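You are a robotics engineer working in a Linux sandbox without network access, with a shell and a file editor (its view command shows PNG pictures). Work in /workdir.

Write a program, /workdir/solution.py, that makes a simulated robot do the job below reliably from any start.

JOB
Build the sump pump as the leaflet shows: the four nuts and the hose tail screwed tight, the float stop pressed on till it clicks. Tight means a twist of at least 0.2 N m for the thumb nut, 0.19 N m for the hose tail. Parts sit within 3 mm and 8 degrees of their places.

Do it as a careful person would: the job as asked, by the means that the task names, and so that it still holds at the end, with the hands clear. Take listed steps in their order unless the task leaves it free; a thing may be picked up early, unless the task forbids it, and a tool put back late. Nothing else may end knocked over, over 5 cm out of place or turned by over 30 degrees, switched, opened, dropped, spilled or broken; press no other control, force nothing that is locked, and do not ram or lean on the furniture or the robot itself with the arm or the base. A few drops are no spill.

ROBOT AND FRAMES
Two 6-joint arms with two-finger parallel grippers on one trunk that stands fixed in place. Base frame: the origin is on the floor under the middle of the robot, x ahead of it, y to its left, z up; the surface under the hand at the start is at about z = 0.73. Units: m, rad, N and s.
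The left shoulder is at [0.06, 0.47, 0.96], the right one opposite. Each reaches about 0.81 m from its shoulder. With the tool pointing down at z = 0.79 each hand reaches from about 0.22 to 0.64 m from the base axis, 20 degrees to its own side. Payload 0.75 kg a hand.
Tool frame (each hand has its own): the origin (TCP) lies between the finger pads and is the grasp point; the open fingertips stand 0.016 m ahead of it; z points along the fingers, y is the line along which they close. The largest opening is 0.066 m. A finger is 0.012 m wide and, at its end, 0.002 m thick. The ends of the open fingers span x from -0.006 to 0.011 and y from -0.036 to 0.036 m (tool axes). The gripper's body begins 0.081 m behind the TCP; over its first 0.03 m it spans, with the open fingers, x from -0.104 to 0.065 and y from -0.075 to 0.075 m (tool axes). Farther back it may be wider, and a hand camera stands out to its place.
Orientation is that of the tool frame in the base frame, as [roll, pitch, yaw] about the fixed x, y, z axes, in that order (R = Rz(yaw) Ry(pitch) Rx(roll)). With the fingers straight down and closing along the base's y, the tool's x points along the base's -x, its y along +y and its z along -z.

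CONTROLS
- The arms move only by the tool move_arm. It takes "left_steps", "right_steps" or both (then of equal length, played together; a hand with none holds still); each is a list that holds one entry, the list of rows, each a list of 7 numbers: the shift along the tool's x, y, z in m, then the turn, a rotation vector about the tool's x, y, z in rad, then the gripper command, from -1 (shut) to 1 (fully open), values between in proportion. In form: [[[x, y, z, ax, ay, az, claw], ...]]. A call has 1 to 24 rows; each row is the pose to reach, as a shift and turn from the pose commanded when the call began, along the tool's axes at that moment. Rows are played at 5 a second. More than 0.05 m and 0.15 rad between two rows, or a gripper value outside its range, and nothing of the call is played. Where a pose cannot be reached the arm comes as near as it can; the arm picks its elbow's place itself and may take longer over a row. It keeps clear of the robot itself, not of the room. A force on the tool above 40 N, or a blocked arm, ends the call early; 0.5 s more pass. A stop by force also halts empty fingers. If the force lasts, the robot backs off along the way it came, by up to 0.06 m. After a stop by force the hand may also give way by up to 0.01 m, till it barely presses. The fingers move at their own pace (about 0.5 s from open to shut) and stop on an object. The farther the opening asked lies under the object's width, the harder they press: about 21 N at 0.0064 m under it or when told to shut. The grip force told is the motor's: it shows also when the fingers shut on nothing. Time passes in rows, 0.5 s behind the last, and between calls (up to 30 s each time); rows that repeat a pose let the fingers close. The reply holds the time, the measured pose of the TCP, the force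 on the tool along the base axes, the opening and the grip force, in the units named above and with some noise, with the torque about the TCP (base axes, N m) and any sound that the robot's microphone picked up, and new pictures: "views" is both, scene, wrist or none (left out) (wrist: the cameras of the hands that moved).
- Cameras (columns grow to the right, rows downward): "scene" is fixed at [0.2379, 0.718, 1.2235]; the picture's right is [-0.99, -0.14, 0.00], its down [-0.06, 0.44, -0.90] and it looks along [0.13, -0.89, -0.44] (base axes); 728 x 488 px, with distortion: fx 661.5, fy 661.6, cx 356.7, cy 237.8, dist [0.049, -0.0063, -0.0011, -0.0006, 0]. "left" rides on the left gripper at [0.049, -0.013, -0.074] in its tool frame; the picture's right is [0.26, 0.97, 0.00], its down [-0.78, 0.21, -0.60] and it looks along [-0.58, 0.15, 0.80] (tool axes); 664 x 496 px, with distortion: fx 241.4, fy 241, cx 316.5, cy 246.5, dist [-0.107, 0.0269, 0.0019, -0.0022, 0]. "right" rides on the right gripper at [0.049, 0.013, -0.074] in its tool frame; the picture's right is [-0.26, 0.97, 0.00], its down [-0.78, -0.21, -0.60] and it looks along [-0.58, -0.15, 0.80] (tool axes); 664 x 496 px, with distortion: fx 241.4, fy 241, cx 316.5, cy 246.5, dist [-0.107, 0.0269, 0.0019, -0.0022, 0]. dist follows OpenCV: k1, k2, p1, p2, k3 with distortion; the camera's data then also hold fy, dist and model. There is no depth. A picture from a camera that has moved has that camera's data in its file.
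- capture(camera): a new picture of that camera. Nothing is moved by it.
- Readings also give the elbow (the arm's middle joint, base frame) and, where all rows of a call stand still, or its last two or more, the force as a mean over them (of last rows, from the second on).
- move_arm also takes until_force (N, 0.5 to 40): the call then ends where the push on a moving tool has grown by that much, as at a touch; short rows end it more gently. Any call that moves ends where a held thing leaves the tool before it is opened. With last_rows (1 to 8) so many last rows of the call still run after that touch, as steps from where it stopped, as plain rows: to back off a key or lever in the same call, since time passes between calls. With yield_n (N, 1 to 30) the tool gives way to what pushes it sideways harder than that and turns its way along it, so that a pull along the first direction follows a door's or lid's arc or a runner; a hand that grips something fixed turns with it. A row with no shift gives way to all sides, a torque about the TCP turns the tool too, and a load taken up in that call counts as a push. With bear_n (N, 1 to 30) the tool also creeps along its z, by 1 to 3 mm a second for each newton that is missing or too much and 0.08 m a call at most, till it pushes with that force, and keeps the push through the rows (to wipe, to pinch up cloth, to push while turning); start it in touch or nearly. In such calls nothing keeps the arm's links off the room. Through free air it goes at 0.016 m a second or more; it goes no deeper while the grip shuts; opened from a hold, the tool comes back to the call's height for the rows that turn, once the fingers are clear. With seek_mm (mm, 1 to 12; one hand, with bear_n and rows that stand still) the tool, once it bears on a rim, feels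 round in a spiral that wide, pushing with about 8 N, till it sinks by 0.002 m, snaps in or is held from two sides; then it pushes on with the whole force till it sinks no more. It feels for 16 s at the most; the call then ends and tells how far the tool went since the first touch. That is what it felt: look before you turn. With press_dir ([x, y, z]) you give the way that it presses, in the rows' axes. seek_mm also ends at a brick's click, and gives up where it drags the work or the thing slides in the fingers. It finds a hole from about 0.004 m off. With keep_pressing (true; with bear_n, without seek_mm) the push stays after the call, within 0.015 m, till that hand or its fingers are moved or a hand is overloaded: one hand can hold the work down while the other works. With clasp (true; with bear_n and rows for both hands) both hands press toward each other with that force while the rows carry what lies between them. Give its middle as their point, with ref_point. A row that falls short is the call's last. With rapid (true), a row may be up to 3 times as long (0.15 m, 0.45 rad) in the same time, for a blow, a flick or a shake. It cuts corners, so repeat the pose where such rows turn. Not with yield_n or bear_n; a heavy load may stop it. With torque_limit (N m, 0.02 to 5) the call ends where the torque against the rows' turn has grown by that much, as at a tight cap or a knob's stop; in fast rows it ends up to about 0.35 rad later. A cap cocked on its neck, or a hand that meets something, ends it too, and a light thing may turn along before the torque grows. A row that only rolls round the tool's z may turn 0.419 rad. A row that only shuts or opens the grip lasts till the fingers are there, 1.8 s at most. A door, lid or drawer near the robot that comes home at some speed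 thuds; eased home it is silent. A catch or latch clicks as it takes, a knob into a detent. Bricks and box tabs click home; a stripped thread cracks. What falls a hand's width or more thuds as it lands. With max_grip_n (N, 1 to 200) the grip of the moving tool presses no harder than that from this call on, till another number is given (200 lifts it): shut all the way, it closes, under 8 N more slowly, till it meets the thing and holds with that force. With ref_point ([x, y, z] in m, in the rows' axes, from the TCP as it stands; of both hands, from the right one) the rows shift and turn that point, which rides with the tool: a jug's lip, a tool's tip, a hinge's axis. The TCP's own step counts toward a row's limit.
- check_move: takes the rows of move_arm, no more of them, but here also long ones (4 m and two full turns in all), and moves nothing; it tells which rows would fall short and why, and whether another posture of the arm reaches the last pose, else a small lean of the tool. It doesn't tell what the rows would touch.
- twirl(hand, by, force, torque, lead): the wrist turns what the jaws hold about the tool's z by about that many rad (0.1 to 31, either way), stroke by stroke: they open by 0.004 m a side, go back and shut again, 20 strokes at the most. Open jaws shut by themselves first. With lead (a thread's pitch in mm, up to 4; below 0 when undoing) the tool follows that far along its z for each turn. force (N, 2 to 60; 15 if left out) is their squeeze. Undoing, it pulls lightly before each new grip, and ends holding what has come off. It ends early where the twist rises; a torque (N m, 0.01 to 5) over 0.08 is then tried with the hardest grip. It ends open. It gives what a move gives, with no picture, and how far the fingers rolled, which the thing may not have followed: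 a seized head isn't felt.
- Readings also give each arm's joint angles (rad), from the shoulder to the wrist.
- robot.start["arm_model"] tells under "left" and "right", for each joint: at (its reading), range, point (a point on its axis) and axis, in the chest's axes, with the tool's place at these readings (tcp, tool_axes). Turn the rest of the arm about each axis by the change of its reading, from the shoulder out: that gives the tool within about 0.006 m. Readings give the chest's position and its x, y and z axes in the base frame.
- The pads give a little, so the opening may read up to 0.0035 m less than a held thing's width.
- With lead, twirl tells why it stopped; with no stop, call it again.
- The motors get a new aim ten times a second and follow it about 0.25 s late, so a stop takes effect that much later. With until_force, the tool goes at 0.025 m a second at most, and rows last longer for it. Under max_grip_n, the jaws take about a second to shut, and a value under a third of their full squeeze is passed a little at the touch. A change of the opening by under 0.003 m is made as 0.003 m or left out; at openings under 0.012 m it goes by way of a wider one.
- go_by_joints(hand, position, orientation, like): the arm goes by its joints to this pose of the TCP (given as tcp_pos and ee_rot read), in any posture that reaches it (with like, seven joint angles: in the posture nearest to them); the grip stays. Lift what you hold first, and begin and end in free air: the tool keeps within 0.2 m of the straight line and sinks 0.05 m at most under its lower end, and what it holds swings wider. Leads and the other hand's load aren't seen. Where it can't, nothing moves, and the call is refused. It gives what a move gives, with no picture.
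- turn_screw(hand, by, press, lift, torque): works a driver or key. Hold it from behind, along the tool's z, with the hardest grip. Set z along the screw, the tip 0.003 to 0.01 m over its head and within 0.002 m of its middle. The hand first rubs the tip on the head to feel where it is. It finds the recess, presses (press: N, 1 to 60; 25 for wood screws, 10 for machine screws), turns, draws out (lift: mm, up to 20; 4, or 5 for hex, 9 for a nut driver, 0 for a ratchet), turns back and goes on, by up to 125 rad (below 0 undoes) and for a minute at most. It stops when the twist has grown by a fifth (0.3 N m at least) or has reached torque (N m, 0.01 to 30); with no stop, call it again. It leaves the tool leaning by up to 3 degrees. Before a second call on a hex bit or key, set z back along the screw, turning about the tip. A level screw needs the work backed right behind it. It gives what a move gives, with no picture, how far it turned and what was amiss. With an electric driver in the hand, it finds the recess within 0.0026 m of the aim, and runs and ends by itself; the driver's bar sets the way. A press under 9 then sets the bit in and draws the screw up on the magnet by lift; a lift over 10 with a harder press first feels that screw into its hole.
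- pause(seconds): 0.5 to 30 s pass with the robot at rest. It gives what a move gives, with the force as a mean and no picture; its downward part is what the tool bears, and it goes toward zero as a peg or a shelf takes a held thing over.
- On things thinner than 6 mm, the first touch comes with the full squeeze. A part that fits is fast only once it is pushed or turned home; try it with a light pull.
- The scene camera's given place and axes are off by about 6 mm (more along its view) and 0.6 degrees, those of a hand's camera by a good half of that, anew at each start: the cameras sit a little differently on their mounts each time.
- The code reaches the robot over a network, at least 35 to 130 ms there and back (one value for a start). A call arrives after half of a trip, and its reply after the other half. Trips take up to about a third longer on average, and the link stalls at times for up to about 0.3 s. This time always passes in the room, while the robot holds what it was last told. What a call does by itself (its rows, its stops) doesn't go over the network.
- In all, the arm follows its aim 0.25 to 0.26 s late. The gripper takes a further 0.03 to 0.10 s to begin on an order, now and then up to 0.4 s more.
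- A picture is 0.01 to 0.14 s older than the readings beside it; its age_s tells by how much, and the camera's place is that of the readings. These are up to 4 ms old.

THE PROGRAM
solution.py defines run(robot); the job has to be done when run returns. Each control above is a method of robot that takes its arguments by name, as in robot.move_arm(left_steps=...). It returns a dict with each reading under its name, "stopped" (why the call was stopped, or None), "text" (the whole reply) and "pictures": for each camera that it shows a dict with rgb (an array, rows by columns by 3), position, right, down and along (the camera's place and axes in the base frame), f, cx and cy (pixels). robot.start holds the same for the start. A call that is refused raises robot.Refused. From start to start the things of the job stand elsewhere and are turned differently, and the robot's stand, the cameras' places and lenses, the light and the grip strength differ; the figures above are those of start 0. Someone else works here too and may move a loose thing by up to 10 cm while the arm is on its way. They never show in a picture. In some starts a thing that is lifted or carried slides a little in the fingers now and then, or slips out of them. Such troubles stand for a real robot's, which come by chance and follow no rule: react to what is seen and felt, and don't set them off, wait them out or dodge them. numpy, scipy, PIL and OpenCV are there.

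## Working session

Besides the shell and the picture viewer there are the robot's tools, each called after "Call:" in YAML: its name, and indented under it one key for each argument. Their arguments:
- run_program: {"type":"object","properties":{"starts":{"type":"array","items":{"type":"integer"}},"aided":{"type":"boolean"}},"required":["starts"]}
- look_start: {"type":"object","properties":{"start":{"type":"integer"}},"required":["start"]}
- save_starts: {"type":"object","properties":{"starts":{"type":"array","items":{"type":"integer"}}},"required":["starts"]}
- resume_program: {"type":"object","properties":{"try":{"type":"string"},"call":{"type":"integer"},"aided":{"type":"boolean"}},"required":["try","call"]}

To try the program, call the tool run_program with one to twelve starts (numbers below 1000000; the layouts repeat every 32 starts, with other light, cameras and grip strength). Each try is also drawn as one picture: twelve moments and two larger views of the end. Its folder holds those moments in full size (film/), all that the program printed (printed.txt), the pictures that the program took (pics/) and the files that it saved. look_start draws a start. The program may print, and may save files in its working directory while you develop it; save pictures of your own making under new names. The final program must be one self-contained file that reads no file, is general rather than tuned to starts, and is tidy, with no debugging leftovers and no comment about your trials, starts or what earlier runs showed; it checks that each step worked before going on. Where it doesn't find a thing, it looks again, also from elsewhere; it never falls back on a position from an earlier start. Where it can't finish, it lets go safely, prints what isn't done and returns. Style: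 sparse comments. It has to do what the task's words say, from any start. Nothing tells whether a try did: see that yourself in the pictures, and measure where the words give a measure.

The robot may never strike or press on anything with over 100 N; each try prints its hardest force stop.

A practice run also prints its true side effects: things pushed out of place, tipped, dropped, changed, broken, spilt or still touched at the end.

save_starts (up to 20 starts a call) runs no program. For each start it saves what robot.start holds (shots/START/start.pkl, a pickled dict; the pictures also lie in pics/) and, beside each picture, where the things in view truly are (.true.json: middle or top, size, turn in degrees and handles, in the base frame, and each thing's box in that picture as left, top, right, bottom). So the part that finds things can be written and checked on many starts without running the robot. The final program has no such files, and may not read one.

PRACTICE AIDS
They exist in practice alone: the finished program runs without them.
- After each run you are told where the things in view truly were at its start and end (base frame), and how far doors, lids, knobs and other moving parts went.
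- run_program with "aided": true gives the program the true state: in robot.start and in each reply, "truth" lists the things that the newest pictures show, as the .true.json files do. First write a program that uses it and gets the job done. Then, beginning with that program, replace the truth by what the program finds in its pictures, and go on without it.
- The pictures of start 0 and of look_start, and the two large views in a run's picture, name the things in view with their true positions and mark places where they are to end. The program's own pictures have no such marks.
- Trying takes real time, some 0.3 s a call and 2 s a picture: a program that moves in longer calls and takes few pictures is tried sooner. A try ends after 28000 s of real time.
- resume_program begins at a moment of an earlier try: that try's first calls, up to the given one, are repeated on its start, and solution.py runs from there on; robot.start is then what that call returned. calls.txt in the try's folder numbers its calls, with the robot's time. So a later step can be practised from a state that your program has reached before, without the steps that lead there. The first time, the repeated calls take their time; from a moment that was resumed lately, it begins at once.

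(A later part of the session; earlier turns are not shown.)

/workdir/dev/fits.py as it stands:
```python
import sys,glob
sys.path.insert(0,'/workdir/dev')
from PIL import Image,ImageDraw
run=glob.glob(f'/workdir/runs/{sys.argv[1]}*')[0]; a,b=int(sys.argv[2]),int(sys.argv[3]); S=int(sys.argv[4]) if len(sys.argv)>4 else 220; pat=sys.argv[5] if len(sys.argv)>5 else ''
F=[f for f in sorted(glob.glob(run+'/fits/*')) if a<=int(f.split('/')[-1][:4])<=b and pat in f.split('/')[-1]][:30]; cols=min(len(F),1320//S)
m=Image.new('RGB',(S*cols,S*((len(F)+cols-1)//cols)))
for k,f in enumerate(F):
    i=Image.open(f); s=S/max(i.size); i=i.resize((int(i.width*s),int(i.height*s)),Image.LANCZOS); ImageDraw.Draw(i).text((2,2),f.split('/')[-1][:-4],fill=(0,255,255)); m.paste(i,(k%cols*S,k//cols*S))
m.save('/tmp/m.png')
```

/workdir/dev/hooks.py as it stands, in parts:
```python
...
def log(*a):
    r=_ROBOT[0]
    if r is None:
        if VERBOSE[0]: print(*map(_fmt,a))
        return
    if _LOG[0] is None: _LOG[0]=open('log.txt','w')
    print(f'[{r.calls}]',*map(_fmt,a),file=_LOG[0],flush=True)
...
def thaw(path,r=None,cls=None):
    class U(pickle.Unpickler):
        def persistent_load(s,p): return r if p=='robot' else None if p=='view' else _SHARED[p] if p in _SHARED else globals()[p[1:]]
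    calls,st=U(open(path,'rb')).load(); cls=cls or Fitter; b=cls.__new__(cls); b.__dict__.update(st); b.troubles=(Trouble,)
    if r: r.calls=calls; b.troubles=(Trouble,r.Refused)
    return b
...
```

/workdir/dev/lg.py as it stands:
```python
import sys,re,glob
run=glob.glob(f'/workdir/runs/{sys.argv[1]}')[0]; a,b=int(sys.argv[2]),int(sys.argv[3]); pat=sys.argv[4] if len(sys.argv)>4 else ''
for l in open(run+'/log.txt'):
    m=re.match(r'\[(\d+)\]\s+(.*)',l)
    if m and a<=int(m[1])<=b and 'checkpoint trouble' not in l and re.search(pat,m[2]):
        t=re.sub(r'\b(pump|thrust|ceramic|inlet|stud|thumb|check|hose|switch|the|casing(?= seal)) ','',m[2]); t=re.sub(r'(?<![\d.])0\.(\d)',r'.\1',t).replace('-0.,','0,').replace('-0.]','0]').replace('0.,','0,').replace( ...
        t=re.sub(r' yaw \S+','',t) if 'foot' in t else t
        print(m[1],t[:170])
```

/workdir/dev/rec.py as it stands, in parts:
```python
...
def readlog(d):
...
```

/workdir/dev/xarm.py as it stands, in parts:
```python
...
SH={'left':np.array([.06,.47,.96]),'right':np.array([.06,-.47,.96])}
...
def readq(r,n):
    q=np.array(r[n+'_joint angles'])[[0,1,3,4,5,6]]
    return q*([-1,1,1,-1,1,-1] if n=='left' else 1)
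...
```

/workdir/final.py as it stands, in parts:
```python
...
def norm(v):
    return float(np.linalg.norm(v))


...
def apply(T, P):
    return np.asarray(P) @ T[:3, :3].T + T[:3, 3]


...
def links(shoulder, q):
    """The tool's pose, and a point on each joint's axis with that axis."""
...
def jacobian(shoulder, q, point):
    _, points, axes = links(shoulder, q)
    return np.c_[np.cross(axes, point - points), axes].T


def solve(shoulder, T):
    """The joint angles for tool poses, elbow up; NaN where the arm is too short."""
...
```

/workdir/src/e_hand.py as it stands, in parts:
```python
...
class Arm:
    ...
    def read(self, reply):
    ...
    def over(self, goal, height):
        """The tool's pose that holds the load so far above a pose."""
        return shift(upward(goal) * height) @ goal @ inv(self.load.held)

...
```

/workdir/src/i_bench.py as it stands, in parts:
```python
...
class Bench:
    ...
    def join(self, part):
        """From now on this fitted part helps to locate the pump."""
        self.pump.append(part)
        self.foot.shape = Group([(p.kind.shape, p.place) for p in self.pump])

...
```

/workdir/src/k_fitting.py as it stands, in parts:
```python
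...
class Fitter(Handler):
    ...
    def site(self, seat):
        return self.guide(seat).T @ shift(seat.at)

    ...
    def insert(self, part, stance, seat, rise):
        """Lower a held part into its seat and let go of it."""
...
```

```bash
cd /workdir; python3 dev/lg.py 043_start91 1455 1538 | grep -v "see foot" | cut -c1-140; python3 dev/lg.py 043_start65 0 78 | grep -v found | cut -c1-200
```

```text
1464 inspect float stop .55
1464 found float stop .55 [604.,-286.6,750.3] 3.65 True 
1464 PLAN float stop .8 direct take right .1 at [604.,-287.1,742.4] grasp 24 lean 20 w 18 put right .0 at [470.5,39.1,839.7] grasp 24 lean 2
1467 see float stop .62 44 col .97 [3.2,-1.1,2.] [.3,-.9,0] 
1470 see float stop .69 62 col .97 [-.3,.2,-.1] [.2,-1.8,0] 
1473 at [-.3,-.7,.1]
1474 grip 16.80 17.80 33.40
1476 see float stop .74 35 col .97 [1.1,-.2,1.7] [0,-1.,0] 
1476 PLAN float stop .1 direct take - put right .1 at [470.5,39.1,839.7] grasp 23 lean 23 w 17
1478 see float stop .77 36 col .99 [-.1,0,.1] [.1,-.6,0] 
1482 see float stop .75 35 col .97 [0,0,0.] [.1,-.1,0.] 
1485 start [-.5,-.8,12.7] [0,.2,-.1]
1486 lower 9.67 [-.7,-.5,10.2] [.5,.0,1.8]
1487 lower 6.67 [-.8,-.8,8.9] [-.9,-.9,2.2]
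1488 lower 3.67 [1.,-.2,7.5] [1.1,.1,2.7]
1489 lower 1.00 [1.,-.2,4.1] [2.2,2.1,1.7]
1490 lower 1.00 [.8,-.2,3.8] [-2.8,-2.7,.7]
1491 see float stop .78 35 col .99 [-.1,0,.1] [.2,-.1,0] 
1491 left -6.59 [.7,-.1,3.9] [.3,-.4,-.1]
1492 push 3.00 -3.67 [1.5,.3,4.5] 
1493 push 6.00 -3.52 [-2.5,-3.0,1.6] 
1494 push 9.00 -3.70 [-.3,-.6,6.5] 
1495 push 12.00 -3.78 [-3.1,-2.3,9.2] 
1496 push 15.00 -3.81 [-6.2,-7.3,7.7] 
1497 push 18.00 -3.98 [-4.4,-6.6,12.6] 
1502 see float stop .78 62 col .94 [1.2,.3,.8] [.1,-.7,0.] 
1502 CHECK float stop True [1.2,.3,.8] [.1,-.7,0.]
1511 push 3.00 -2.21 [.6,-1.0,-.2] 
1512 push 6.00 -8.17 [1.1,-.9,1.5] 
1513 push 9.00 -10.51 [-.9,.2,.1] 
1514 push 12.00 -11.12 [-2.5,3.9,2.6] 
1515 push 15.00 -11.25 [-1.2,1.0,5.6] 
1516 push 18.00 -11.85 [-1.0,.1,8.8] 
1517 push 21.00 -13.21 [-4.1,3.9,8.0] 
1518 push 24.00 -13.71 [-.7,-.8,9.2] 
1519 push 27.00 -14.08 [.1,.0,13.8] 
1520 push 30.00 -13.98 [-2.9,3.0,12.3] 
1521 TROUBLE float stop did not click
1528 push 3.00 -2.14 [-.7,-.4,1.2] 
1529 push 6.00 -5.05 [.2,.3,.4] 
1530 push 9.00 -7.77 [1.2,-.1,1.6] 
1531 push 12.00 -11.76 [-1.5,1.8,.1] 
1532 push 15.00 -12.67 [-1.5,2.7,.4] 
1533 push 18.00 -13.36 [-2.4,.9,3.9] 
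1534 push 21.00 -13.41 [-3.3,3.2,7.3] 
1535 push 24.00 -13.82 [-.4,.3,11.9] 
1536 push 27.00 -13.90 [-.5,.6,13.6] 
1537 push 30.00 -13.92 [-4.3,5.4,11.8] 
1538 TROUBLE float stop did not click
1 fingers right .91 [2.7,1.4,-8.9]
1 foot right .72 252.30
1 calib 1 [8.1,-3.4,0,0,.1,-6.7] [0,.1,.2,0,.8,0,0,0,0,0,0,0.] rms .83
6 fingers right .85 [2.7,1.4,-8.9]
6 foot right .77 549.20
6 calib 2 [1.6,-7.9,0,-.4,.4,22.7] [0,.2,.3,.2,1.4,-1.4,0,0,0,0,0,0.] rms 1.19
8 fingers right .94 [2.7,1.4,-9.]
8 foot right .74 519.56
8 calib 3 [3.7,-2.3,-.2,-2.6,2.2,20.9] [0,0,.2,0,2.2,-2.4,0,0,0,0,0,0.] rms .66
10 foot right .79 439.35
10 calib 4 [-1.,1.2,-.1,-3.6,2.9,-10.1] [0,.1,.1,.1,2.1,-1.9,0,0,0,0,0,0.] rms 1.03
13 foot right .73 491.65
13 calib 5 [1.2,-.4,.1,-4.2,.8,5.3] [0,.1,.1,0,2.2,-2.2,0,0,0,0,0,0.] rms 1.08
14 fingers left .92 [.5,.2,6.]
14 foot left .26 111.69
17 foot left .81 451.82
17 calib 6 [.3,.6,0,-4.8,.5,-2.4] [-.1,.1,.1,0,2.2,-2.1,-.9,.1,0,.9,.7,-1.4] rms .99
19 foot left .77 523.40
19 calib 7 [-.3,-.8,-.4,-6.2,-1.3,1.8] [0,.2,.1,0,2.2,-2.1,-1.,-.2,.7,1.1,.3,-1.5] rms 1.03
22 foot left .82 495.20
22 calib 8 [-1.4,-1.8,.1,-4.1,.5,6.3] [.3,.1,.1,0,2.2,-2.2,-1.3,-.7,1.3,1.6,.1,-2.3] rms 1.16
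25 foot left .78 498.42
25 calib 9 [-.2,-.2,0,-4.2,.2,.4] [.3,.1,.1,0,2.2,-2.2,-1.3,-.7,1.4,1.6,.1,-2.4] rms 1.09
56 label [-4.7,7.5,125.2,-9.5]
56 checkpoint survey call 56 t 112.10 real 181 cpu 29
56 PLAN foot 2.3 direct take right .2 at [391.4,-37.2,754.] grasp 5 lean 5 w 53 put right 1.2 at [391.4,-29.2,754.] grasp 5 lean 5 w 53
56 DRAW .02 .00 [0,8.,0.] 8.00
60 see foot .74 907 col .99 [.1,-.7,.7] [-.4,-.5,0.] e -10.9,.0,.7 tilt .8/0
63 see foot .68 1062 col .98 [-.5,.1,.2] [-.1,0,0] e -10.8,.5,.9 tilt .8/0
66 at [-1.1,0,-.1]
67 grip 51.90 52.60 24.00
78 see foot .78 469 col 1.00 [0,.1,.9] [-.5,-.5,0] e -10.4,-2.1,.9 tilt .7/0
78 checkpoint near call 78 t 167.00 real 237 cpu 31
78 PLAN shaft .6 direct take left .0 at [536.3,20.9,741.8] grasp 24 lean 24 w 8 put left .0 at [391.4,-39.5,758.4] grasp 24 lean 24 w 8
```

```bash
cd /workdir; cat > /tmp/s2.py <<'E'
import sys,glob,re,pickle,numpy as np
sys.path.insert(0,'/workdir/dev'); from rec import readlog
for run,a,b in (('043_start91',1476,1503),('043_start94',1190,1205)):
    L=readlog('/workdir/runs/'+run)
    print(run,[(k,l[2]['heard']) for k,l in enumerate(L) if l[2].get('heard')])
    for k in range(a,b):
        r=L[k][2]; tr=r.get('truth') or []
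        print(k,L[k][0],r.get('heard'),[(t['name'][-5:],t['centre'],t['tilt']) for t in tr if 'stop' in t['name'] or 'foot' in t['name']])
E
python3 /tmp/s2.py; python3 dev/seat.py stop 041 043 | grep -B1 ' S'; grep -h push runs/043_start{69,74,78,79,82,84,94}/log.txt; ls runs/043_start91; cat runs/043_start91/printed.txt
```

```text
043_start91 []
1476 capture None [(' foot', [0.383, 0.035, 0.793], 1)]
1477 move_arm None [(' foot', [0.383, 0.035, 0.793], 1)]
1478 capture None [(' foot', [0.383, 0.035, 0.793], 1)]
1479 move_arm None [(' foot', [0.383, 0.035, 0.793], 1)]
1480 move_arm None [(' foot', [0.383, 0.035, 0.793], 1)]
1481 move_arm None [(' foot', [0.383, 0.035, 0.793], 1)]
1482 capture None [(' foot', [0.383, 0.035, 0.793], 1)]
1483 move_arm None [(' foot', [0.383, 0.035, 0.793], 1)]
1484 move_arm None [(' foot', [0.383, 0.035, 0.793], 1)]
1485 move_arm None [(' foot', [0.383, 0.035, 0.793], 1)]
1486 move_arm None [(' foot', [0.383, 0.035, 0.793], 1)]
1487 move_arm None [(' foot', [0.383, 0.035, 0.793], 1)]
1488 move_arm None [(' foot', [0.383, 0.035, 0.793], 1)]
1489 move_arm None [(' foot', [0.383, 0.035, 0.793], 1)]
1490 move_arm None [(' foot', [0.383, 0.035, 0.793], 1)]
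1491 capture None [(' foot', [0.383, 0.035, 0.793], 1)]
1492 move_arm None [(' foot', [0.383, 0.035, 0.793], 1)]
1493 move_arm None [(' foot', [0.383, 0.035, 0.793], 1)]
1494 move_arm None [(' foot', [0.383, 0.035, 0.793], 1)]
1495 move_arm None [(' foot', [0.383, 0.035, 0.793], 1)]
1496 move_arm None [(' foot', [0.383, 0.035, 0.793], 1)]
1497 move_arm None [(' foot', [0.383, 0.035, 0.793], 1)]
1498 move_arm None [(' foot', [0.383, 0.035, 0.793], 1)]
1499 move_arm None [(' foot', [0.383, 0.035, 0.793], 1)]
1500 move_arm None [(' foot', [0.383, 0.035, 0.793], 1)]
1501 move_arm None [(' foot', [0.383, 0.035, 0.793], 1)]
1502 capture None [(' foot', [0.383, 0.035, 0.793], 1)]
043_start94 [(1200, 'snap')]
1190 move_arm None [(' foot', [0.4, -0.117, 0.794], 0)]
1191 move_arm None [(' foot', [0.4, -0.117, 0.794], 0)]
1192 move_arm None [(' foot', [0.4, -0.117, 0.794], 0)]
1193 move_arm None [(' foot', [0.4, -0.117, 0.794], 0)]
1194 move_arm None [(' foot', [0.4, -0.117, 0.794], 0)]
1195 capture None [(' foot', [0.4, -0.117, 0.794], 0)]
1196 move_arm None [(' foot', [0.4, -0.117, 0.794], 0)]
1197 move_arm None [(' foot', [0.4, -0.117, 0.794], 0)]
1198 move_arm None [(' foot', [0.4, -0.117, 0.794], 0)]
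1199 move_arm None [(' foot', [0.4, -0.117, 0.794], 0)]
1200 move_arm snap [(' foot', [0.4, -0.117, 0.794], 0)]
1201 move_arm None [(' foot', [0.4, -0.117, 0.794], 0)]
1202 move_arm None [(' foot', [0.4, -0.117, 0.794], 0)]
1203 move_arm None [(' foot', [0.4, -0.117, 0.794], 0)]
1204 move_arm None [(' foot', [0.4, -0.117, 0.794], 0)]
041_start34 
  1194 r g12 l12 S-.1,-.4,11 |.9,.1,8.0 |-.1,.3,3.9 |0,.4,2.3 |.0,.4,.6 L-.1,.4,.7 C.4,.3,-.4/.3,-1.0,.0
041_start36 
  1282 r g35 l36 S-.3,-.3,13 |1.5,.1,15 W-1.8,.7,7.2 |-.7,.6,1.9 |-.1,.7,1.8 |-.3,.7,1.8 |-.6,.7,1.9 L-.5,.7,1.9 C-.6,.4,1.7/.1,-.8,0
--
041_start40 
  1038 r g12 l12 S-.1,-.9,11 |-1.2,-.5,4.8 |-.8,-.4,1.9 |-.6,-.5,1.4 |-.5,-.6,1.3 |.5,-.6,1.3 L.6,-.6,1.3 C-.2,-.6,.6/-.5,-.4,.0
--
041_start45 
  1087 r g1 l1 S.2,-.2,14 |.4,-.3,9.2 |.3,-.1,7.1 |.3,-.1,3.8 |.3,-.2,1.4 |.3,-.2,1.2 |.3,-.2,1.1 L.5,-.2,1.0 C.3,.2,.8/0,-1.2,0
--
041_start61 
  1362 r g6 l5 S-1.1,.0,10 |-.1,.1,8.5 |.1,0,4.4 |.2,0,1.1 |.4,-.1,1.1 |.6,-.1,1.0 L.5,-.1,1.2 C.4,-.1,.2/-.1,-1.0,.0
--
043_start69 
  1247 r g0 l0 S1.1,.5,12 |-1.0,-.2,8.5 |-.9,-.2,4.1 |-.8,-.1,3.6 |.1,0,1.5 |.2,0,1.5 L.2,0,1.6 C-.3,-.2,.2/-.4,-.8,.0
043_start74 
  1304 r g12 l12 S-.7,.5,11 |-.4,.1,7.1 |.4,.6,5.1 |.2,-.1,2.7 |0,.4,1.7 |-.1,-.4,1.4 L-.1,-.4,1.4 C.1,.1,.3/-.3,-.9,.0
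--
043_start78 
  1376 r g12 l12 S.4,-.2,13 |-.6,-.6,8.3 |-.5,-.6,8.0 |0,-.2,2.5 |.1,-.5,.8 L.1,-.6,.8 C.0,.1,.2/.1,-.5,0
043_start79 
  1283 r g5 l5 S.5,-.9,13 |-1.1,-1.0,10 |-.1,-.4,7.1 |-.3,-.4,3.4 |-.1,-.1,1.9 |-.1,-.1,1.8 L0,-.1,1.8 C.1,-.3,1.1/-.9,-.8,.0
043_start82 
  1374 r g12 l11 S1.4,-.3,13 |-.2,-.4,12 |-.4,-1.1,6.0 |-.4,-.7,1.3 |.4,-.9,.9 L.4,-.9,.9 C0,-.4,-.2/-.2,-.5,0
043_start84 
  1383 r g24 l25 S-1.1,-.6,12 |-1.1,-.3,8.7 |-.2,.0,7.6 |-1.1,.5,3.0 |-.5,-.5,1.2 |-.1,-.2,1.6 L-.1,-.1,1.5 C.2,-.2,-1.0/-.3,-.6,0
--
043_start91 
  1476 r g23 l23 S-.5,-.8,13 |-.7,-.5,10 |-.8,-.8,8.9 |1.0,-.2,7.5 |1.0,-.2,4.1 |.8,-.2,3.8 L.7,-.1,3.9 C1.2,.3,.8/.1,-.7,.0 T(oat stop did not click) T(oat stop did not click) T(oat stop did not click)
043_start94 
  1176 r g0 l0 S.2,-.2,14 |.1,-.3,12 |.1,.3,7.1 |.3,.2,4.1 |.1,.2,1.4 |.2,.1,1.3 |.2,.1,1.3 L.3,.1,1.3 C.6,-.3,-.2/-.6,-.7,0
[1264]   push 3.00 -0.19 [-2.1, -2.3, 5.4] 
[1265]   push 6.00 -0.35 [-2.1, -2.3, 9.9] 
[1266]   push 9.00 -0.54 [-1.2, -1.7, 13.7] 
[1267]   push 12.00 -0.40 [-3.1, -3.3, 12.7] 
[1268]   push 15.00 -1.48 [-7.5, -6.8, 17.3] snap
[1321]   push 3.00 -0.25 [-1.0, -1.4, 6.6] 
[1322]   push 6.00 -0.40 [-3.2, -3.1, 7.6] 
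[1323]   push 9.00 -0.48 [-2.7, -4.7, 10.6] 
[1324]   push 12.00 -0.56 [-3.9, -4.6, 10.0] 
[1325]   push 15.00 -0.73 [-5.1, -5.5, 15.6] 
[1326]   push 18.00 -1.75 [-8.8, -11.3, 15.9] snap
[1390]   push 3.00 -0.28 [-2.2, -0.3, 10.3] 
[1391]   push 6.00 -0.32 [-2.8, -1.6, 10.8] 
[1392]   push 9.00 -0.44 [-2.6, -3.3, 13.3] 
[1393]   push 12.00 -0.57 [-4.1, -3.5, 15.3] 
[1394]   push 15.00 -0.48 [-6.4, -6.3, 13.2] 
[1395]   push 18.00 -0.61 [-7.8, -7.1, 16.9] snap
[1298]   push 3.00 -0.12 [0.9, 1.3, 10.0] 
[1299]   push 6.00 -0.16 [0.3, -0.2, 10.4] 
[1300]   push 9.00 -0.14 [-2.4, -2.7, 11.1] 
[1301]   push 12.00 -0.30 [-2.3, -2.9, 12.6] 
[1302]   push 15.00 -0.41 [-7.4, -9.1, 14.4] 
[1303]   push 18.00 -1.57 [-7.8, -9.0, 18.1] snap
[1393]   push 3.00 -0.08 [-1.4, -1.2, 11.4] 
[1394]   push 6.00 0.04 [-3.2, -4.6, 9.1] 
[1395]   push 9.00 -0.08 [-8.8, -11.0, 11.8] 
[1396]   push 12.00 -1.03 [-8.5, -10.2, 15.1] snap
[1400]   push 3.00 -1.25 [-1.6, -1.0, 2.8] 
[1401]   push 6.00 -1.32 [-0.7, -0.2, 6.0] 
[1402]   push 9.00 -1.62 [-4.3, -4.3, 9.9] 
[1403]   push 12.00 -1.67 [-3.5, -2.3, 10.9] 
[1404]   push 15.00 -1.69 [-5.9, -4.9, 11.5] 
[1405]   push 18.00 -1.87 [-8.3, -8.7, 15.6] 
[1196]   push 3.00 -0.20 [0.9, 2.1, 9.6] 
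[1197]   push 6.00 -0.14 [0.0, -0.3, 10.8] 
[1198]   push 9.00 -0.20 [-2.4, -3.7, 11.3] 
[1199]   push 12.00 -0.27 [-2.8, -4.9, 15.2] 
[1200]   push 15.00 -1.07 [-3.5, -4.5, 16.2] snap
calls.txt
ck_00shaft.pkl
ck_01screen.pkl
ck_02bush.pkl
ck_03casing.pkl
ck_04impeller.pkl
ck_05seal.pkl
ck_06motor.pkl
ck_07washer.pkl
ck_08washer.pkl
ck_09washer.pkl
ck_10washer.pkl
ck_11nut.pkl
ck_12nut.pkl
ck_13nut.pkl
ck_14nut.pkl
ck_15valve.pkl
ck_16tail.pkl
ck_17float.pkl
ck_near.pkl
ck_survey.pkl
ck_trouble105.pkl
ck_trouble1134.pkl
ck_trouble1243.pkl
ck_trouble1521.pkl
ck_trouble1538.pkl
ck_trouble1554.pkl
ck_trouble218.pkl
ck_trouble573.pkl
film
film.png
fits
fits.pkl
log.pkl
log.txt
pics
printed.txt
solution.py
truth.pkl
abort trouble1554
```

```bash
cd /workdir; export OMP_NUM_THREADS=1 OPENBLAS_NUM_THREADS=1; cat > /tmp/k1.py <<'E'
exec(open('/workdir/dev/xarm.py').read())
import re
D=[]
for run in sorted(glob.glob('/workdir/runs/04[13]_*')):
    T=open(run+'/log.txt').read(); cs=[int(c) for c in re.findall(r'\[(\d+)\]   push',T)]
    if not cs: continue
    L=readlog(run)
    for c in cs:
        if c-1 not in cs: continue
        name,kw,r,_=L[c]; n='left' if 'left_steps' in kw else 'right'; r0=L[c-1][2]
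        q0,q1=readq(r0,n),readq(r,n); T0=links(SH[n],q0)[0]; J=jacobian(SH[n],q0,T0[:3,3])
        row=np.array(kw[n+'_steps'][0][-1][:6]); dx=np.r_[T0[:3,:3]@row[:3],T0[:3,:3]@row[3:]]
        dq=np.linalg.solve(J,dx); W=lambda r:np.r_[r[n+'_wrist_force'],r[n+'_moment']]
        D.append((dq-(q1-q0),-J.T@(W(r)-W(r0)),J))
e=np.array([d[0] for d in D]); t=np.array([d[1] for d in D]); print(len(e))
for j in range(6): print(j,'k',(e[:,j]@t[:,j])/(e[:,j]@e[:,j]),'ratio of sums',t[:,j].sum()/e[:,j].sum(),'corr',np.corrcoef(e[:,j],t[:,j])[0,1],'mean e',e[:,j].mean()*1e3)
E
python3 /tmp/k1.py
```

```text
91
0 k -60.269659928972544 ratio of sums 10.277175597543271 corr -0.1920314340984299 mean e -0.05636755910636637
1 k 154.78101911628008 ratio of sums 260.17152532813486 corr 0.12724887834409956 mean e 3.651648436112075
2 k 46.75358095527204 ratio of sums 180.6613084043774 corr 0.21448169179414972 mean e 1.3222156427566605
3 k 21.09198098548733 ratio of sums 2.420109589824158 corr 0.34221064842159926 mean e 0.3082585651921384
4 k 59.99391659163463 ratio of sums 119.43842354771127 corr 0.5551060303233079 mean e -1.9976078510917272
5 k 4.918072277055425 ratio of sums 38.02754732376859 corr 0.37749166442548227 mean e 0.09226301870464153
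```

```bash
cd /workdir; for k in bush impeller; do echo == $k; python3 dev/seat.py $k 043 | sed -E 's/(\|[^ ]+ ){6,}(\|[^ ]+ \|[^ ]+ )L/... \2L/' | cut -c1-330; done; for k in shaft "pump casing" motor float valve screen; do echo == $k; python3 dev/seat.py "$k" 043 | grep W | cut -c1-400; done
```

```text
== bush
043_start65 
  166 l g12 l12 S-.4,.3,64 |-.4,-.1,64 |1.1,.6,58 |2.2,1.1,58 |2.0,1.0,55 |1.7,1.1,54 W-.1,.9,52 |.6,.3,56 |.1,-.3,52 |1.2,.9,52 W.0,1.5,52 |1.4,1.2,52 W.4,2.7,52 |.4,2.8,52 L1.4,2.7,54 T(st bush does not go in) 
  190 l g6 l6 S.6,-.1,64 ... |-1.6,-1.3,1.4 |-1.7,-1.3,1.5 L-1.6,-1.4,1.5 C-1.8,-2.9,-1.9/1.6,-.8,.0
043_start69 T(ers at the thrust bush) T(ers at the thrust bush) T(ers at the thrust bush) 
  175 r g1 l1 S-.3,.2,64 ... |.1,.8,-.4 |-.4,-.9,-.7 L-1.3,-.6,1.4 C-.4,-.5,-.1/.2,-.7,0
043_start74 
  195 r g2 l2 S-.1,1.1,64 ... |-.1,-.6,-1.2 |1.1,-.3,-1.7 L.4,-.4,.7 C1.0,-.1,.2/.2,-.1,.0
043_start76 |2.7,-.7,9.4 |1.3,.3,4.7 |2.8,.5,3.5 |3.1,-1.9,-.5 |4.2,-1.8,-.6 T(sh is not where it was) T(sh is not where it was) T(sh is not where it was) T(sh is not where it was) T(sh is not where it was) 
  340 r g26 l26 T(rm cannot reach a pose) 
  342 r g26 l27 S-.4,-1.0,64 ... |.7,.4,.3 |1.8,-1.5,.3 L1.9,-1.5,.4 C1.1,-.3,.2/.0,-.6,.0
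043_start78 
  167 r g24 l24 T(rm cannot reach a pose) 
  169 r g23 l23 S-.2,.0,64 |.0,-.3,62 |.3,-.6,59 |.8,1.5,59 |2.3,2.2,59 W.2,-.3,55 ... |.6,-1.0,-.8 |1.5,.2,-.8 L1.5,.2,-.9 C.4,.6,-.3/.0,-.7,.0
043_start79 
  161 l g37 l37 S.4,-1.1,64 |-1.1,.9,60 |-.1,1.1,60 |.6,1.2,60 W.0,.5,57 ... |1.3,.9,.4 |1.2,.4,.3 L1.3,.5,.3 C-.1,.7,-.3/-.9,-.5,0
043_start82 
  133 r g2 l2 S.1,.9,64 ... |1.4,-.4,.8 |1.3,-.3,.2 L1.2,-.3,.7 C-.2,.2,-.9/-.1,-.3,0
043_start84 
  161 r g37 l37 T(rm cannot reach a pose) 
  163 r g36 l37 S.3,-1.4,64 |1.1,.8,65 |2.6,.7,63 W2.1,-1.5,63 |.5,.4,62 |-.2,2.3,60 |1.8,.7,60 W.2,.6,58 |-.1,2.0,59 |1.0,-1.4,55 |.2,-1.3,55 |.8,-.1,54 |1.9,-.3,47 |1.1,-.5,43 |1.2,-.1,38 |2.6,1.2,35 W.3,-.6,33 ... |.2,-1.0,.5 |1.7,.5,.8 L2.0,.5,.7 C1.1,.4,.2/.7,-.2,0
043_start87 
  184 r g24 l25 S-.4,.7,64 ... |2.8,-.9,.6 |3.7,-.5,.3 L3.6,-.6,.4 C1.1,.0,.4/.4,-.2,0
043_start88 T(o move the thrust bush) 
  190 r g51 l51 S-.2,.1,64 ... |-1.1,-.9,1.7 |-1.0,-1.3,1.6 L-1.1,-1.3,1.5 C-.9,-.6,-.3/.1,0,.0
043_start91 
  216 r g6 l6 T(rm cannot reach a pose) 
  218 r g4 l3 S-.3,-.4,63 |0,1.1,63 |.6,.4,62 W-.2,0,59 |-1.4,.1,56 |-1.5,0,56 |-.9,.0,56 |-1.0,.1,54 |-.4,.1,50 W-.5,.6,48 |-1.2,.4,44 |.8,.7,44 W-1.1,0,41 |-.8,.0,38 |-2.3,-.4,34 |-.4,.2,30 |-1.4,.0,25 |-1.3,.0,18 |-.5,.1,15 |.4,.3,12 W1.2,.1,9.1 |-.2,-.5,7.9 |1.6,-.1,4.2 W1.3,.2,2.6 L1.2,.3,2.5 C.3,.7,-.4/-.4,.0,0
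043_start94 
  152 r g25 l25 S.3,-.3,64 ... |.9,-.7,0 |.9,-.7,0 L1.0,-.8,.0 C.0,.1,-.1/-.6,-.8,0
== impeller
043_start65 
  273 r g5 l5 S-.5,.7,56 ... |1.4,0,.7 |2.9,-.1,.5 L2.4,-.1,.3 C?.6,3.4,.6/-5.2,.5,0 C?1.8,1.4,-.1/-4.5,1.8,0 T(the impeller fell off) T(d to move the impeller) T(d to move the impeller) T(d to move the impeller) T(er is not where it was) T(er is not where it was) T(er is not where it was)
043_start69 
  267 r g12 l12 S.1,.0,55 ... |-.2,-.3,.8 |-.3,.6,.4 L.3,.4,.3 C-.4,-.1,.9/2.3,-2.8,0
043_start74 
  281 r g0 l0 S-.2,-.2,55 ... |.9,-.4,.6 |.9,-.4,.6 L.5,-.5,.7 C.3,.0,.7/-.2,.1,0
043_start76 
  458 r g48 l48 S-.9,.5,54 ... |-.2,.5,.5 |1.1,.6,.4 L.6,.9,.5 C1.3,.4,.1/.7,.5,0
043_start78 
  263 r g0 l1 S-.1,1.3,56 ... |.9,-.5,.7 |1.3,-.6,.6 L1.4,-.6,.4 C.8,.0,1.4/.2,.4,0
043_start79 
  272 r g1 l1 S-.5,-.8,55 |1.4,-.7,52 |2.2,-.7,52 |4.2,-.5,52 W2.6,-1.1,52 |3.3,.8,51 |4.4,-.6,51 W1.5,.3,52 |1.9,.6,52 |2.8,.8,51 L2.8,.9,51 T(mpeller does not go in) 
  294 r g1 l2 S.2,-.2,54 ... |-.7,.5,.8 |.8,1.3,1.0 L.9,.7,.7 C.4,.8,1.8/-.4,.6,0
043_start82 
  222 r g5 l5 S.1,.2,57 |1.0,.5,55 |.6,-.7,52 |.6,-.5,52 |3.8,.2,52 W-1.6,-.5,49 ... |.4,-.8,.9 |2.4,-.8,.7 L1.7,-.9,.7 C.6,-.4,.3/0,.3,.0
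043_start84 T(er is not where it was) 
  268 r g13 l13 T(s now the measured one) 
  286 r g12 l13 S-.9,.1,55 ... |.7,0,.7 |1.5,.1,.8 L1.0,-.1,.9 C-.8,.2,.6/.1,-2.5,.0
043_start87 T(er is not where it was) 
  314 r g48 l49 S.0,-.5,54 ... |-.7,.7,.8 |-.8,.9,.6 L-.5,.8,.7 C.2,-.2,.1/2.7,1.0,.0
043_start88 
  270 r g48 l49 T(rm cannot reach a pose) 
  273 r g48 l47 S-.4,.1,55 ... |.6,.1,2.7 |1.1,.4,.8 L.4,.5,.8 C.2,-.1,.2/1.1,-1.0,0
043_start91 
  313 r g12 l14 S.0,.4,56 |.4,-1.3,55 |.3,.9,52 |2.3,-.2,52 W1.2,-1.8,53 |1.1,-2.1,53 |3.3,-1.0,52 W.6,-1.5,49 ... |.6,-.8,5.1 |.9,-.9,1.8 L1.6,-1.1,1.9 C-.1,0,-.1/.2,.5,0
043_start94 
  266 r g0 l1 S.8,-.1,56 ... |.1,-.1,.7 |1.8,.1,.5 L1.2,.3,.3 C1.1,-.3,1.4/.3,.9,.0
== shaft
  67 r g24 l24 S0,-.3,18 |0,.7,15 |-.4,.7,14 |.5,.4,14 W2.0,1.2,14 |2.8,-.4,14 |4.1,.7,14 W1.0,.3,12 |1.6,.7,11 |2.4,.5,8.8 |1.6,1.0,7.6 |1.3,.8,4.5 |1.5,.5,-.4 |2.0,1.0,-.6 L.8,-.6,-1.3 C-.3,-.2,-.3/-.1,-.7,.0
  85 r g36 l36 S.3,-.8,17 |-.8,-.2,14 |.0,-.1,12 |-.1,-1.3,12 |-.1,-1.8,12 W-.5,-1.0,12 |-.3,-1.2,12 |-.6,-2.2,12 W.4,-1.6,12 |-.1,-2.6,12 |-.3,-3.2,12 L-.8,-3.3,12 T(c shaft does not go in) 
  105 r g38 l39 S-.8,.2,17 |-.3,.5,14 |-.7,-.7,11 |-.4,.1,11 |.1,1.1,10 W-1.6,.1,6.3 |-.9,.5,5.6 |-.7,.4,.8 |-1.1,.3,-1.8 |-.2,.6,-1.8 L-1.4,.1,-1.7 C-.2,.0,-.2/-.1,-.7,0
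  87 l g47 l47 S-.3,.9,16 |.2,-1.9,15 |-.3,-1.6,11 |-.3,-1.7,11 |-.4,-1.9,11 W-1.1,-.1,7.9 |-1.0,-.3,6.4 |-1.4,.7,.5 |-.9,-.5,-1.1 |-.9,-.9,-1.5 L-.9,-.4,-1.5 C.2,-.2,-.6/.3,-.6,0
  87 l g46 l47 S-.6,.7,17 |1.7,.4,17 |2.6,.5,17 W1.5,-1.7,17 |1.7,-1.7,17 |1.9,-1.6,17 W2.2,-2.4,16 |1.6,-.8,17 |2.1,-1.2,17 L2.9,-1.2,17 T(c shaft does not go in) 
  108 l g45 l45 S0,-.1,18 |-1.1,.3,14 |.0,.6,15 |2.2,.9,15 W-1.2,-.7,9.6 |-1.4,-.8,4.9 |-1.4,-.7,2.9 |2.1,.8,2.6 W1.5,0,2.8 |3.1,.3,2.6 L2.5,.3,2.5 C.2,.0,-.6/.2,-.4,0
  64 l g35 l35 S-.6,.1,16 |-.2,.7,13 |-.4,.2,12 |-.1,-.1,12 W.6,.3,7.3 |1.1,.9,6.0 |.7,.7,.8 |1.0,.1,-.5 |1.1,-.4,-.5 L1.7,.3,-.5 C.3,-.1,-.9/.0,-.7,.0
== pump casing
  413 l g5 l5 S-1.1,0,47 |-.3,.2,44 |.6,.9,43 |.7,2.3,43 W.1,-.4,40 |-.2,-.5,38 |-.3,-.5,36 |.7,.2,34 |-.2,-.6,27 |.8,.3,23 |.8,.3,18 |1.1,.4,15 |1.1,.1,8.5 |.6,-.5,1.9 |1.2,.3,.7 L1.1,.3,.4 C.2,.3,.4/-.1,.5,.0
== motor
  356 r g0 l1 S.4,-.5,23 |.2,-.8,20 |-.1,.8,19 |1.1,2.1,17 |1.0,2.4,16 W.8,1.9,17 |.7,1.9,17 |.5,2.6,17 W1.7,1.6,14 |1.1,1.8,11 |1.6,1.8,11 |.8,1.6,6.8 |1.0,1.8,2.4 |1.0,1.9,-.2 |1.0,1.8,-.3 L.2,.5,-.1 C.1,-.3,0/-.1,0,.2
== float
== valve
  1100 r g24 l25 S-.2,-.2,28 |.6,.4,26 |.9,.7,25 |1.8,1.0,25 W1.0,1.0,24 |1.7,1.1,24 |2.5,1.1,24 W-.2,0,21 |.4,-.4,18 |.2,-.1,16 |.2,-.1,11 |.3,.2,6.4 |.7,.5,2.1 |1.7,.6,1.9 L.9,.3,2.2 C-.6,.1,1.0/.6,-1.5,0
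  1183 r g1 l1 S.6,-.1,29 |-.3,.2,26 |.1,-.8,23 |.2,-.7,20 |.1,-.6,16 |0,-.5,16 |-.1,-.5,11 |.2,-.5,5.5 |.8,-.4,2.8 |.9,-.3,2.6 W1.2,.4,2.4 |1.4,.4,2.3 L2.2,-.1,2.4 C.3,-.1,1.8/-.8,-1.1,0
  1103 r g34 l34 S-1.0,.0,30 |-1.0,.3,27 |-1.9,-.6,26 |-2.2,-.7,26 W-2.2,1.0,20 |-1.6,.4,17 |-1.7,-.2,14 |-1.7,-.2,9.5 |-1.8,.2,4.8 |-1.9,.7,3.8 |-1.8,.4,3.6 W-1.8,-.8,3.9 |-2.0,-1.1,3.9 L-2.7,-1.1,4.1 C-.8,-.1,.8/-.3,-1.5,.0
== screen
  152 l g24 l24 S.0,-.1,20 |2.1,.9,21 W-1.5,-.7,16 |.9,.3,15 |1.7,-.2,14 |3.4,-.3,16 W.3,-.2,13 |.5,-.8,14 |1.0,.4,12 |.9,-.1,9.4 |.8,.1,3.7 |2.0,.0,.6 |.6,-.4,-.9 L.3,-.3,-.7 C-.9,-.6,0/-.3,.3,0
  95 l g23 l23 S-1.0,-.4,20 |.4,-.8,19 |0,-.8,16 |1.2,-.7,16 W-.5,.6,9.7 |-.3,.8,9.5 |-.3,1.2,4.7 |1.5,.4,1.1 |.3,.1,-1.1 L0,.3,-.9 C-.3,-.8,-.3/-.1,.2,0
  142 l g36 l36 S.4,1.1,22 |.8,.0,20 |1.1,-.2,18 |1.7,-.4,16 |2.2,-.3,15 W0,-.6,9.9 |.2,-.1,9.4 |.6,.1,5.4 |1.7,.8,2.0 |2.0,.1,-.9 L1.7,.3,-1.0 C0,-.5,-.5/-.1,.7,.0
```

```bash
cd /workdir; export OMP_NUM_THREADS=1 OPENBLAS_NUM_THREADS=1; python3 dev/lg.py 043_start78 167 172; python3 dev/lg.py 043_start91 216 221; cat > /tmp/r1.py <<'E'
exec(open('/workdir/dev/xarm.py').read())
for run,ck in (('043_start78','trouble169'),('043_start91','trouble218'),('043_start88','trouble273')):
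    b=thaw(f'/workdir/runs/{run}/ck_{ck}.pkl'); arm=next(a for a in b.arms if a.load); part=arm.load; seat=next(s for s in b.seats if not s.done)
    print(arm.q, arm.T[:3,3], part.goal[:3,3], b.site(seat)[:3,3])
    for h in (0,.03,.067,.08): print(h,solve(arm.shoulder,arm.over(part.goal,h)), norm(apply(arm.over(part.goal,h),-Z*HAND)-arm.shoulder))
    print(gap(part.goal,b.site(seat))[3:]/DEG)
E
python3 /tmp/r1.py
```

```text
167 see bush .66 45 col .98 [.2,-.4,.4] [.2,-.2,0] e -4.0,2.4,-.8 tilt 1.1/0
167 PLAN bush .8 direct take - put right .8 at [463.1,-117.8,772.7] grasp 24 lean 24 w 16
169 see bush .87 45 col .96 [0,0,0] [-.1,-.4,0] e -3.0,1.0,-1.3 tilt .6/1
169 see foot .77 897 col .99 [-1.7,-1.,.3] [-.4,.3,.4] e -5.1,.6,.3 tilt .5/0
169 see shaft .78 34 col .99 [.1,.1,0] [.6,.5,0.] e -4.8,.2,-.3 tilt .8/0
169 TROUBLE right arm cannot reach a pose
169 PLAN bush .9 direct take - put right .9 at [462.2,-116.3,771.5] grasp 23 lean 23 w 16
171 see bush .66 47 col .98 [0,-.1,-.1] [.4,-.7,0] e -2.9,-1.4,-1.4 tilt 1.5/1
171 see bush .66 47 col .98 [.4,-.1,-.3] [.8,-1.2,-.7] e -2.7,-1.6,-1.6 tilt 2.1/1
171 see foot .75 657 col 1.00 [.1,1.4,.1] [.1,.5,.1] e -4.1,.4,.1 tilt .5/0
171 see shaft .85 34 col .99 [.1,-.1,0] [.4,0,0] e -3.8,.2,-.4 tilt .7/0
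216 see bush .71 51 col .98 [-1.3,-.5,-.4] [.1,1.1,0] e -2.3,-1.1,.1 tilt 3.8/1
216 PLAN bush .5 direct take - put right .5 at [377.1,33.5,771.7] grasp 6 lean 6 w 16
218 see bush .86 49 col .87 [-.1,0,.2] [0,-1.9,0] e -3.3,.1,1.1 tilt 2.5/3
218 see foot .72 729 col .98 [.6,-1.3,1.] [0,.5,.2] e -4.7,-.9,2.0 tilt .5/1
218 see shaft .66 26 col .99 [0,0,0.] [1.2,-1.2,0] e -3.9,.5,2.5 tilt 1.3/1
218 TROUBLE right arm cannot reach a pose
218 PLAN bush 1.1 direct take - put right 1.1 at [376.8,35.,772.2] grasp 4 lean 3 w 16
220 see bush .75 51 col .85 [-.1,.1,.1] [.3,1.8,0.] e -3.4,.5,.2 tilt 3.2/1
220 see foot .74 679 col .99 [-.5,-.6,1.] [-.2,.7,0.] e -4.4,-.4,2.0 tilt .7/1
220 see shaft .64 23 col .99 [-.1,.1,0] [-.3,.6,0] e -4.7,-.1,2.5 tilt 1.4/1
[ 0.72  0.55  1.49 -0.02  0.69  0.01] [ 0.48 -0.1   0.87] [ 0.46 -0.12  0.77] [ 0.46 -0.12  0.77]
0 [ 0.72  0.62  1.65 -0.02  0.46  0.02] 0.4531076279323806
0.03 [ 0.72  0.56  1.64 -0.02  0.53  0.02] 0.45518007031891733
0.067 [ 0.72  0.5   1.61 -0.02  0.63  0.02] 0.4604231650591296
0.08 [ 0.72  0.47  1.6  -0.02  0.66  0.02] 0.4629537625838866
[   1.2     0.45 -134.59]
[ 1.02  0.93  0.74  0.    1.36 -0.13] [0.37 0.04 0.86] [0.38 0.03 0.77] [0.38 0.04 0.77]
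0 [ 1.01  1.05  0.75 -0.01  1.26 -0.12] 0.5825228094961558
0.03 [ 1.01  1.01  0.73 -0.01  1.33 -0.12] 0.5846099944727796
0.067 [ 1.01  0.98  0.66 -0.01  1.42 -0.12] 0.5892811492298096
0.08 [ 1.01  0.97  0.63 -0.01  1.46 -0.12] 0.5914633398566742
[  2.36  -0.12 120.23]
[ 1.05  0.92  0.92 -0.87  1.03  1.44] [0.49 0.02 0.89] [0.47 0.02 0.78] [0.48 0.02 0.78]
0 [ 1.09  0.97  1.03 -0.97  0.96  1.63] 0.5539095302041145
0.03 [ 1.09  0.92  1.03 -0.94  0.99  1.58] 0.5542090633887803
0.067 [ 1.09  0.87  1.01 -0.9   1.04  1.51] 0.5568088108452531
0.08 [ 1.09  0.85  0.99 -0.88  1.06  1.48] 0.5583017849644398
[ -2.6   -0.23 -89.87]
```

```bash
cd /workdir; export OMP_NUM_THREADS=1 OPENBLAS_NUM_THREADS=1; python3 dev/lg.py 043_start76 130 342 | grep -v "see foot" | cut -c1-150; python3 dev/fits.py 043_start76 130 340 200 bush
```

```text
130 lower -5.00 [1.5,.3,-1.3] [-.1,2.3,8.3]
131 see screen .71 198 col .96 [-.4,-.1,.3] [-.3,.4,0] e -3.3,-1.1,-1.5 tilt .7/0
131 left -5.50 [1.1,.3,-1.] [-.3,.1,.2]
136 see screen .81 248 col .99 [.2,.1,-.3] [-.4,.1,0] e -3.6,.7,.3 tilt .9/0
136 CHECK screen True [.2,.1,-.3] [-.4,.1,0]
136 checkpoint 01screen call 136 t 235.90 real 431 cpu 61
142 inspect bush .67
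142 found bush .67 [635.6,-265.3,744.] .06 False e -1.4,1.7,-2.0 tilt .1/0
142 PLAN bush 5.4 relay take right 1.1 at [635.6,-265.3,739.5] grasp 12 lean 12 w 17 put right .4 at [589.1,-208.,742.] grasp 12 lean 12 w 17
144 see bush .56 53 col .98 [1.,0,-.6] [-.1,0,0] e -.5,2.0,-2.6 tilt .2/0
147 see bush .60 75 col .98 [.5,-.3,.5] [0,-.2,0] e .1,1.8,-2.1 tilt .3/0
150 at [-.9,-.8,0]
151 grip 15.80 16.80 33.40
153 see bush .65 52 col .88 [.5,-.3,0.] [0,-1.2,0] e .0,2.5,-3.4 tilt .8/1
153 PLAN bush 4.2 relay take - put right .6 at [589.1,-208.,742.] grasp 11 lean 11 w 16
155 see bush .63 52 col .96 [0,0,0.] [.2,-.4,0] e .1,2.5,-3.5 tilt .4/2
157 lower 7.17 [2.7,-.7,9.4] [-1.2,-.9,.9]
158 lower 3.17 [1.3,.3,4.7] [.2,.9,.9]
159 lower -.83 [2.8,.5,3.5] [-5.0,-2.2,2.9]
160 lower -4.83 [3.1,-1.9,-.5] [1.4,.3,2.7]
161 lower -8.83 [4.2,-1.8,-.6] [.1,-1.3,9.8]
166 see bush .57 52 col .98 [4.1,-1.2,0] [.1,-.1,0] e -2.7,2.0,.5 tilt .1/0
166 PLAN bush 2.0 direct take right .7 at [593.3,-207.,742.] grasp 24 lean 24 w 17 put right .7 at [491.2,.9,771.3] grasp 24 lean 24 w 17
168 see bush .55 53 col .88 [0,-.3,-1.1] [0,.1,0.] e -2.6,1.8,-.6 tilt .1/0
171 see bush .04 75 col .00 [0,-.2,.1] [.2,-.1,0] e -2.5,1.5,-.6 tilt .3/0
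171 TROUBLE bush is not where it was
176 inspect bush .70
176 found bush .70 [594.4,-207.2,744.3] .09 False e -1.6,1.8,-1.7 tilt .1/0
176 PLAN bush 2.6 direct take right 1.3 at [594.4,-207.2,739.8] grasp 24 lean 24 w 17 put right .8 at [491.2,.9,771.3] grasp 24 lean 24 w 17
178 see bush .61 54 col .98 [.3,.1,-.2] [0,-.3,0.] e -1.4,2.0,-1.9 tilt .4/0
181 see bush .04 75 col .00 [.2,0,.1] [.1,-.1,0.] e -1.2,2.1,-1.8 tilt .5/0
181 TROUBLE bush is not where it was
186 inspect bush .56
192 inspect bush .64
192 found bush .64 [594.5,-206.8,744.3] .08 False e -1.5,2.2,-1.7 tilt .1/0
192 PLAN bush 2.8 direct take right 1.5 at [594.5,-206.8,739.8] grasp 24 lean 24 w 17 put right .7 at [491.2,.9,771.3] grasp 24 lean 24 w 17
194 see bush .58 55 col .98 [-.3,0,-.1] [-.1,-.3,0] e -1.7,2.0,-1.8 tilt .2/0
197 see bush .05 76 col .00 [.6,-.3,.5] [0,.1,0.] e -1.0,2.1,-1.3 tilt .2/0
197 TROUBLE bush is not where it was
202 inspect bush .57
208 inspect bush .65
208 found bush .65 [594.5,-206.8,744.4] .14 False e -1.5,2.2,-1.6 tilt .1/0
208 PLAN bush 2.7 direct take right 1.4 at [594.5,-206.8,739.9] grasp 24 lean 24 w 17 put right .8 at [491.2,.9,771.3] grasp 24 lean 24 w 17
210 see bush .58 54 col .98 [.3,-.1,-.7] [0,-.2,0] e -1.1,2.2,-2.3 tilt .1/0
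213 see bush .06 75 col .00 [.3,.8,-.1] [-.1,0,0] e -1.0,3.0,-2.4 tilt .1/0
213 TROUBLE bush is not where it was
218 inspect bush .62
224 inspect bush .64
269 found bush .64 [594.7,-206.9,744.4] .19 False e -1.3,2.1,-1.6 tilt .2/0
269 PLAN bush 2.8 direct take right 1.3 at [594.7,-206.9,739.9] grasp 24 lean 24 w 17 put right .8 at [491.2,.9,771.3] grasp 24 lean 24 w 17
271 see bush .60 54 col .97 [.1,.1,-.4] [0,-.3,0] e -1.3,2.2,-2.0 tilt .2/0
274 see bush .05 74 col .00 [-.1,-.1,-.2] [0,0,0] e -1.3,2.1,-2.2 tilt .1/0
274 TROUBLE bush is not where it was
279 inspect bush .58
285 inspect bush .65
330 found bush .65 [594.2,-206.7,744.4] .16 False e -1.8,2.3,-1.6 tilt .2/0
330 PLAN bush 3.1 direct take right 1.5 at [594.2,-206.7,739.9] grasp 24 lean 24 w 17 put right 1.0 at [491.2,.9,771.3] grasp 24 lean 24 w 17
332 see bush .59 55 col .97 [1.4,-.6,-.3] [-.2,-.1,0] e -1.3,.9,-1.9 tilt .3/0
334 see bush .56 75 col .98 [.2,-.2,0.] [-.2,-.4,0.] e -1.3,.7,-1.8 tilt .6/0
337 at [-.3,1.2,-.6]
338 grip 15.50 16.80 32.70
340 see bush .61 48 col .94 [.9,-.2,.9] [-.1,1.7,0] e -1.1,.2,-2.4 tilt 2.4/2
340 PLAN bush .9 direct take - put right .9 at [491.2,.9,771.3] grasp 26 lean 26 w 16
342 see bush .63 49 col .90 [0,-.1,-.1] [.1,.4,0] e -.5,1.2,-1.8 tilt .7/1
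342 see shaft .86 47 col .99 [-.2,0,0.] [.7,-.2,0.] e -2.4,1.1,-.7 tilt .3/0
342 TROUBLE right arm cannot reach a pose
342 PLAN bush 1.0 direct take - put right 1.0 at [491.7,1.8,771.] grasp 26 lean 27 w 16
```

View /tmp/m.png

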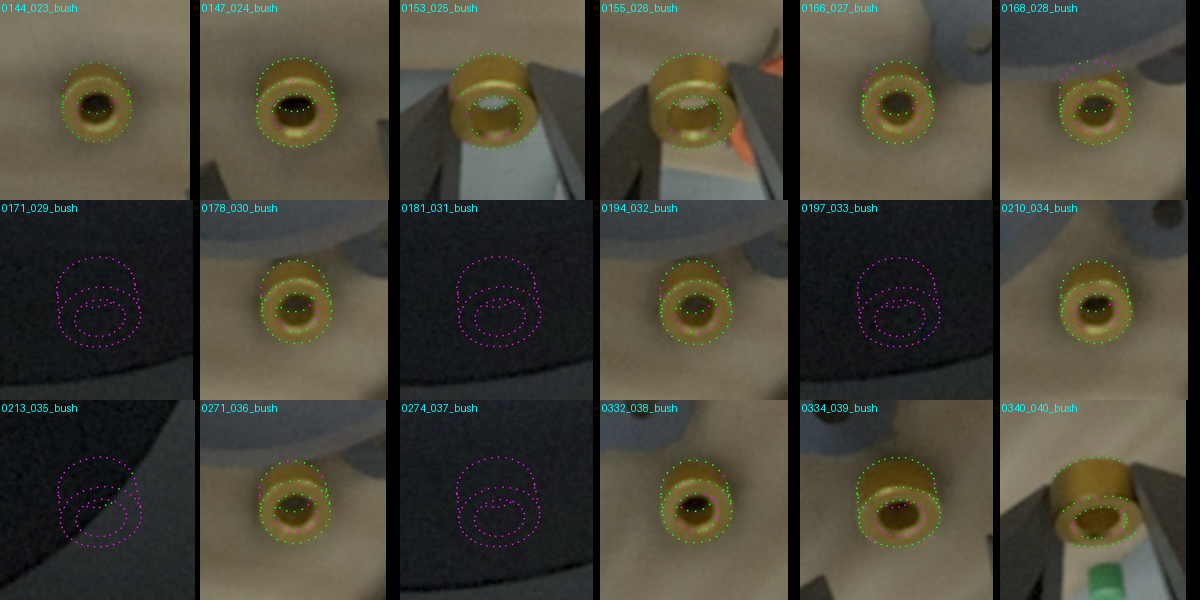

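```bash
cd /workdir; cat > dev/moves.py <<'E'
import sys,glob,re,pickle,numpy as np
sys.path.insert(0,'/workdir/dev'); from rec import readlog
for pat in sys.argv[1:]:
  for run in sorted(glob.glob(f'/workdir/runs/{pat}*')):
    L=readlog(run); seen={}; out=[]
    for k,(name,kw,r,_) in enumerate(L):
        if name!='capture': continue
        for t in r.get('truth') or []:
            p=np.array(t['centre']); S=seen.setdefault(t['name'],[])
            m=[s for s in S if np.linalg.norm(s[0]-p)<.012]
            if m: m[0][2]=k; continue
            low=t['foot_top_z'][0]<.752 if 'foot_top_z' in t else p[2]<.76
            if k>57 or (S and t['name'] not in('thumb nut','stud washer')):
                if low and S:
                    n=min(S,key=lambda s:np.linalg.norm(s[0]-p)); d=np.linalg.norm(n[0]-p)
                    if n[3] and d<.12: out.append(f"{t['name'].split()[-1]} {n[2]}-{k} {d*1e3:.0f}mm")
            S.append([p,k,k,low])
    print(run[-11:],'; '.join(out))
E
python3 dev/moves.py 041 043
```

```text
041_start34 foot 60-72 30mm; impeller 237-240 56mm
041_start36 nut 612-620 62mm
041_start37 
041_start40 
041_start43 
041_start44 
041_start45 foot 63-73 27mm
041_start47 foot 60-72 35mm
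041_start55 casing 194-211 52mm; foot 1211-1231 16mm
041_start56 
041_start59 impeller 181-204 13mm; impeller 181-225 29mm
041_start61 valve 1041-1061 34mm; valve 1148-1167 31mm
043_start65 
043_start69 
043_start74 foot 59-74 38mm; screen 132-134 67mm; nut 142-142 98mm
043_start76 motor 136-140 78mm; casing 381-402 29mm
043_start78 foot 62-77 18mm; nut 1035-1045 119mm
043_start79 motor 48-50 83mm; foot 59-75 40mm; nut 114-114 106mm
043_start82 
043_start84 impeller 245-248 87mm; impeller 245-272 56mm; washer 447-451 58mm
043_start87 foot 60-76 17mm; casing 225-243 50mm; impeller 287-293 55mm
043_start88 foot 63-75 18mm
043_start91 
043_start94 screen 92-95 80mm; nut 189-189 108mm
```

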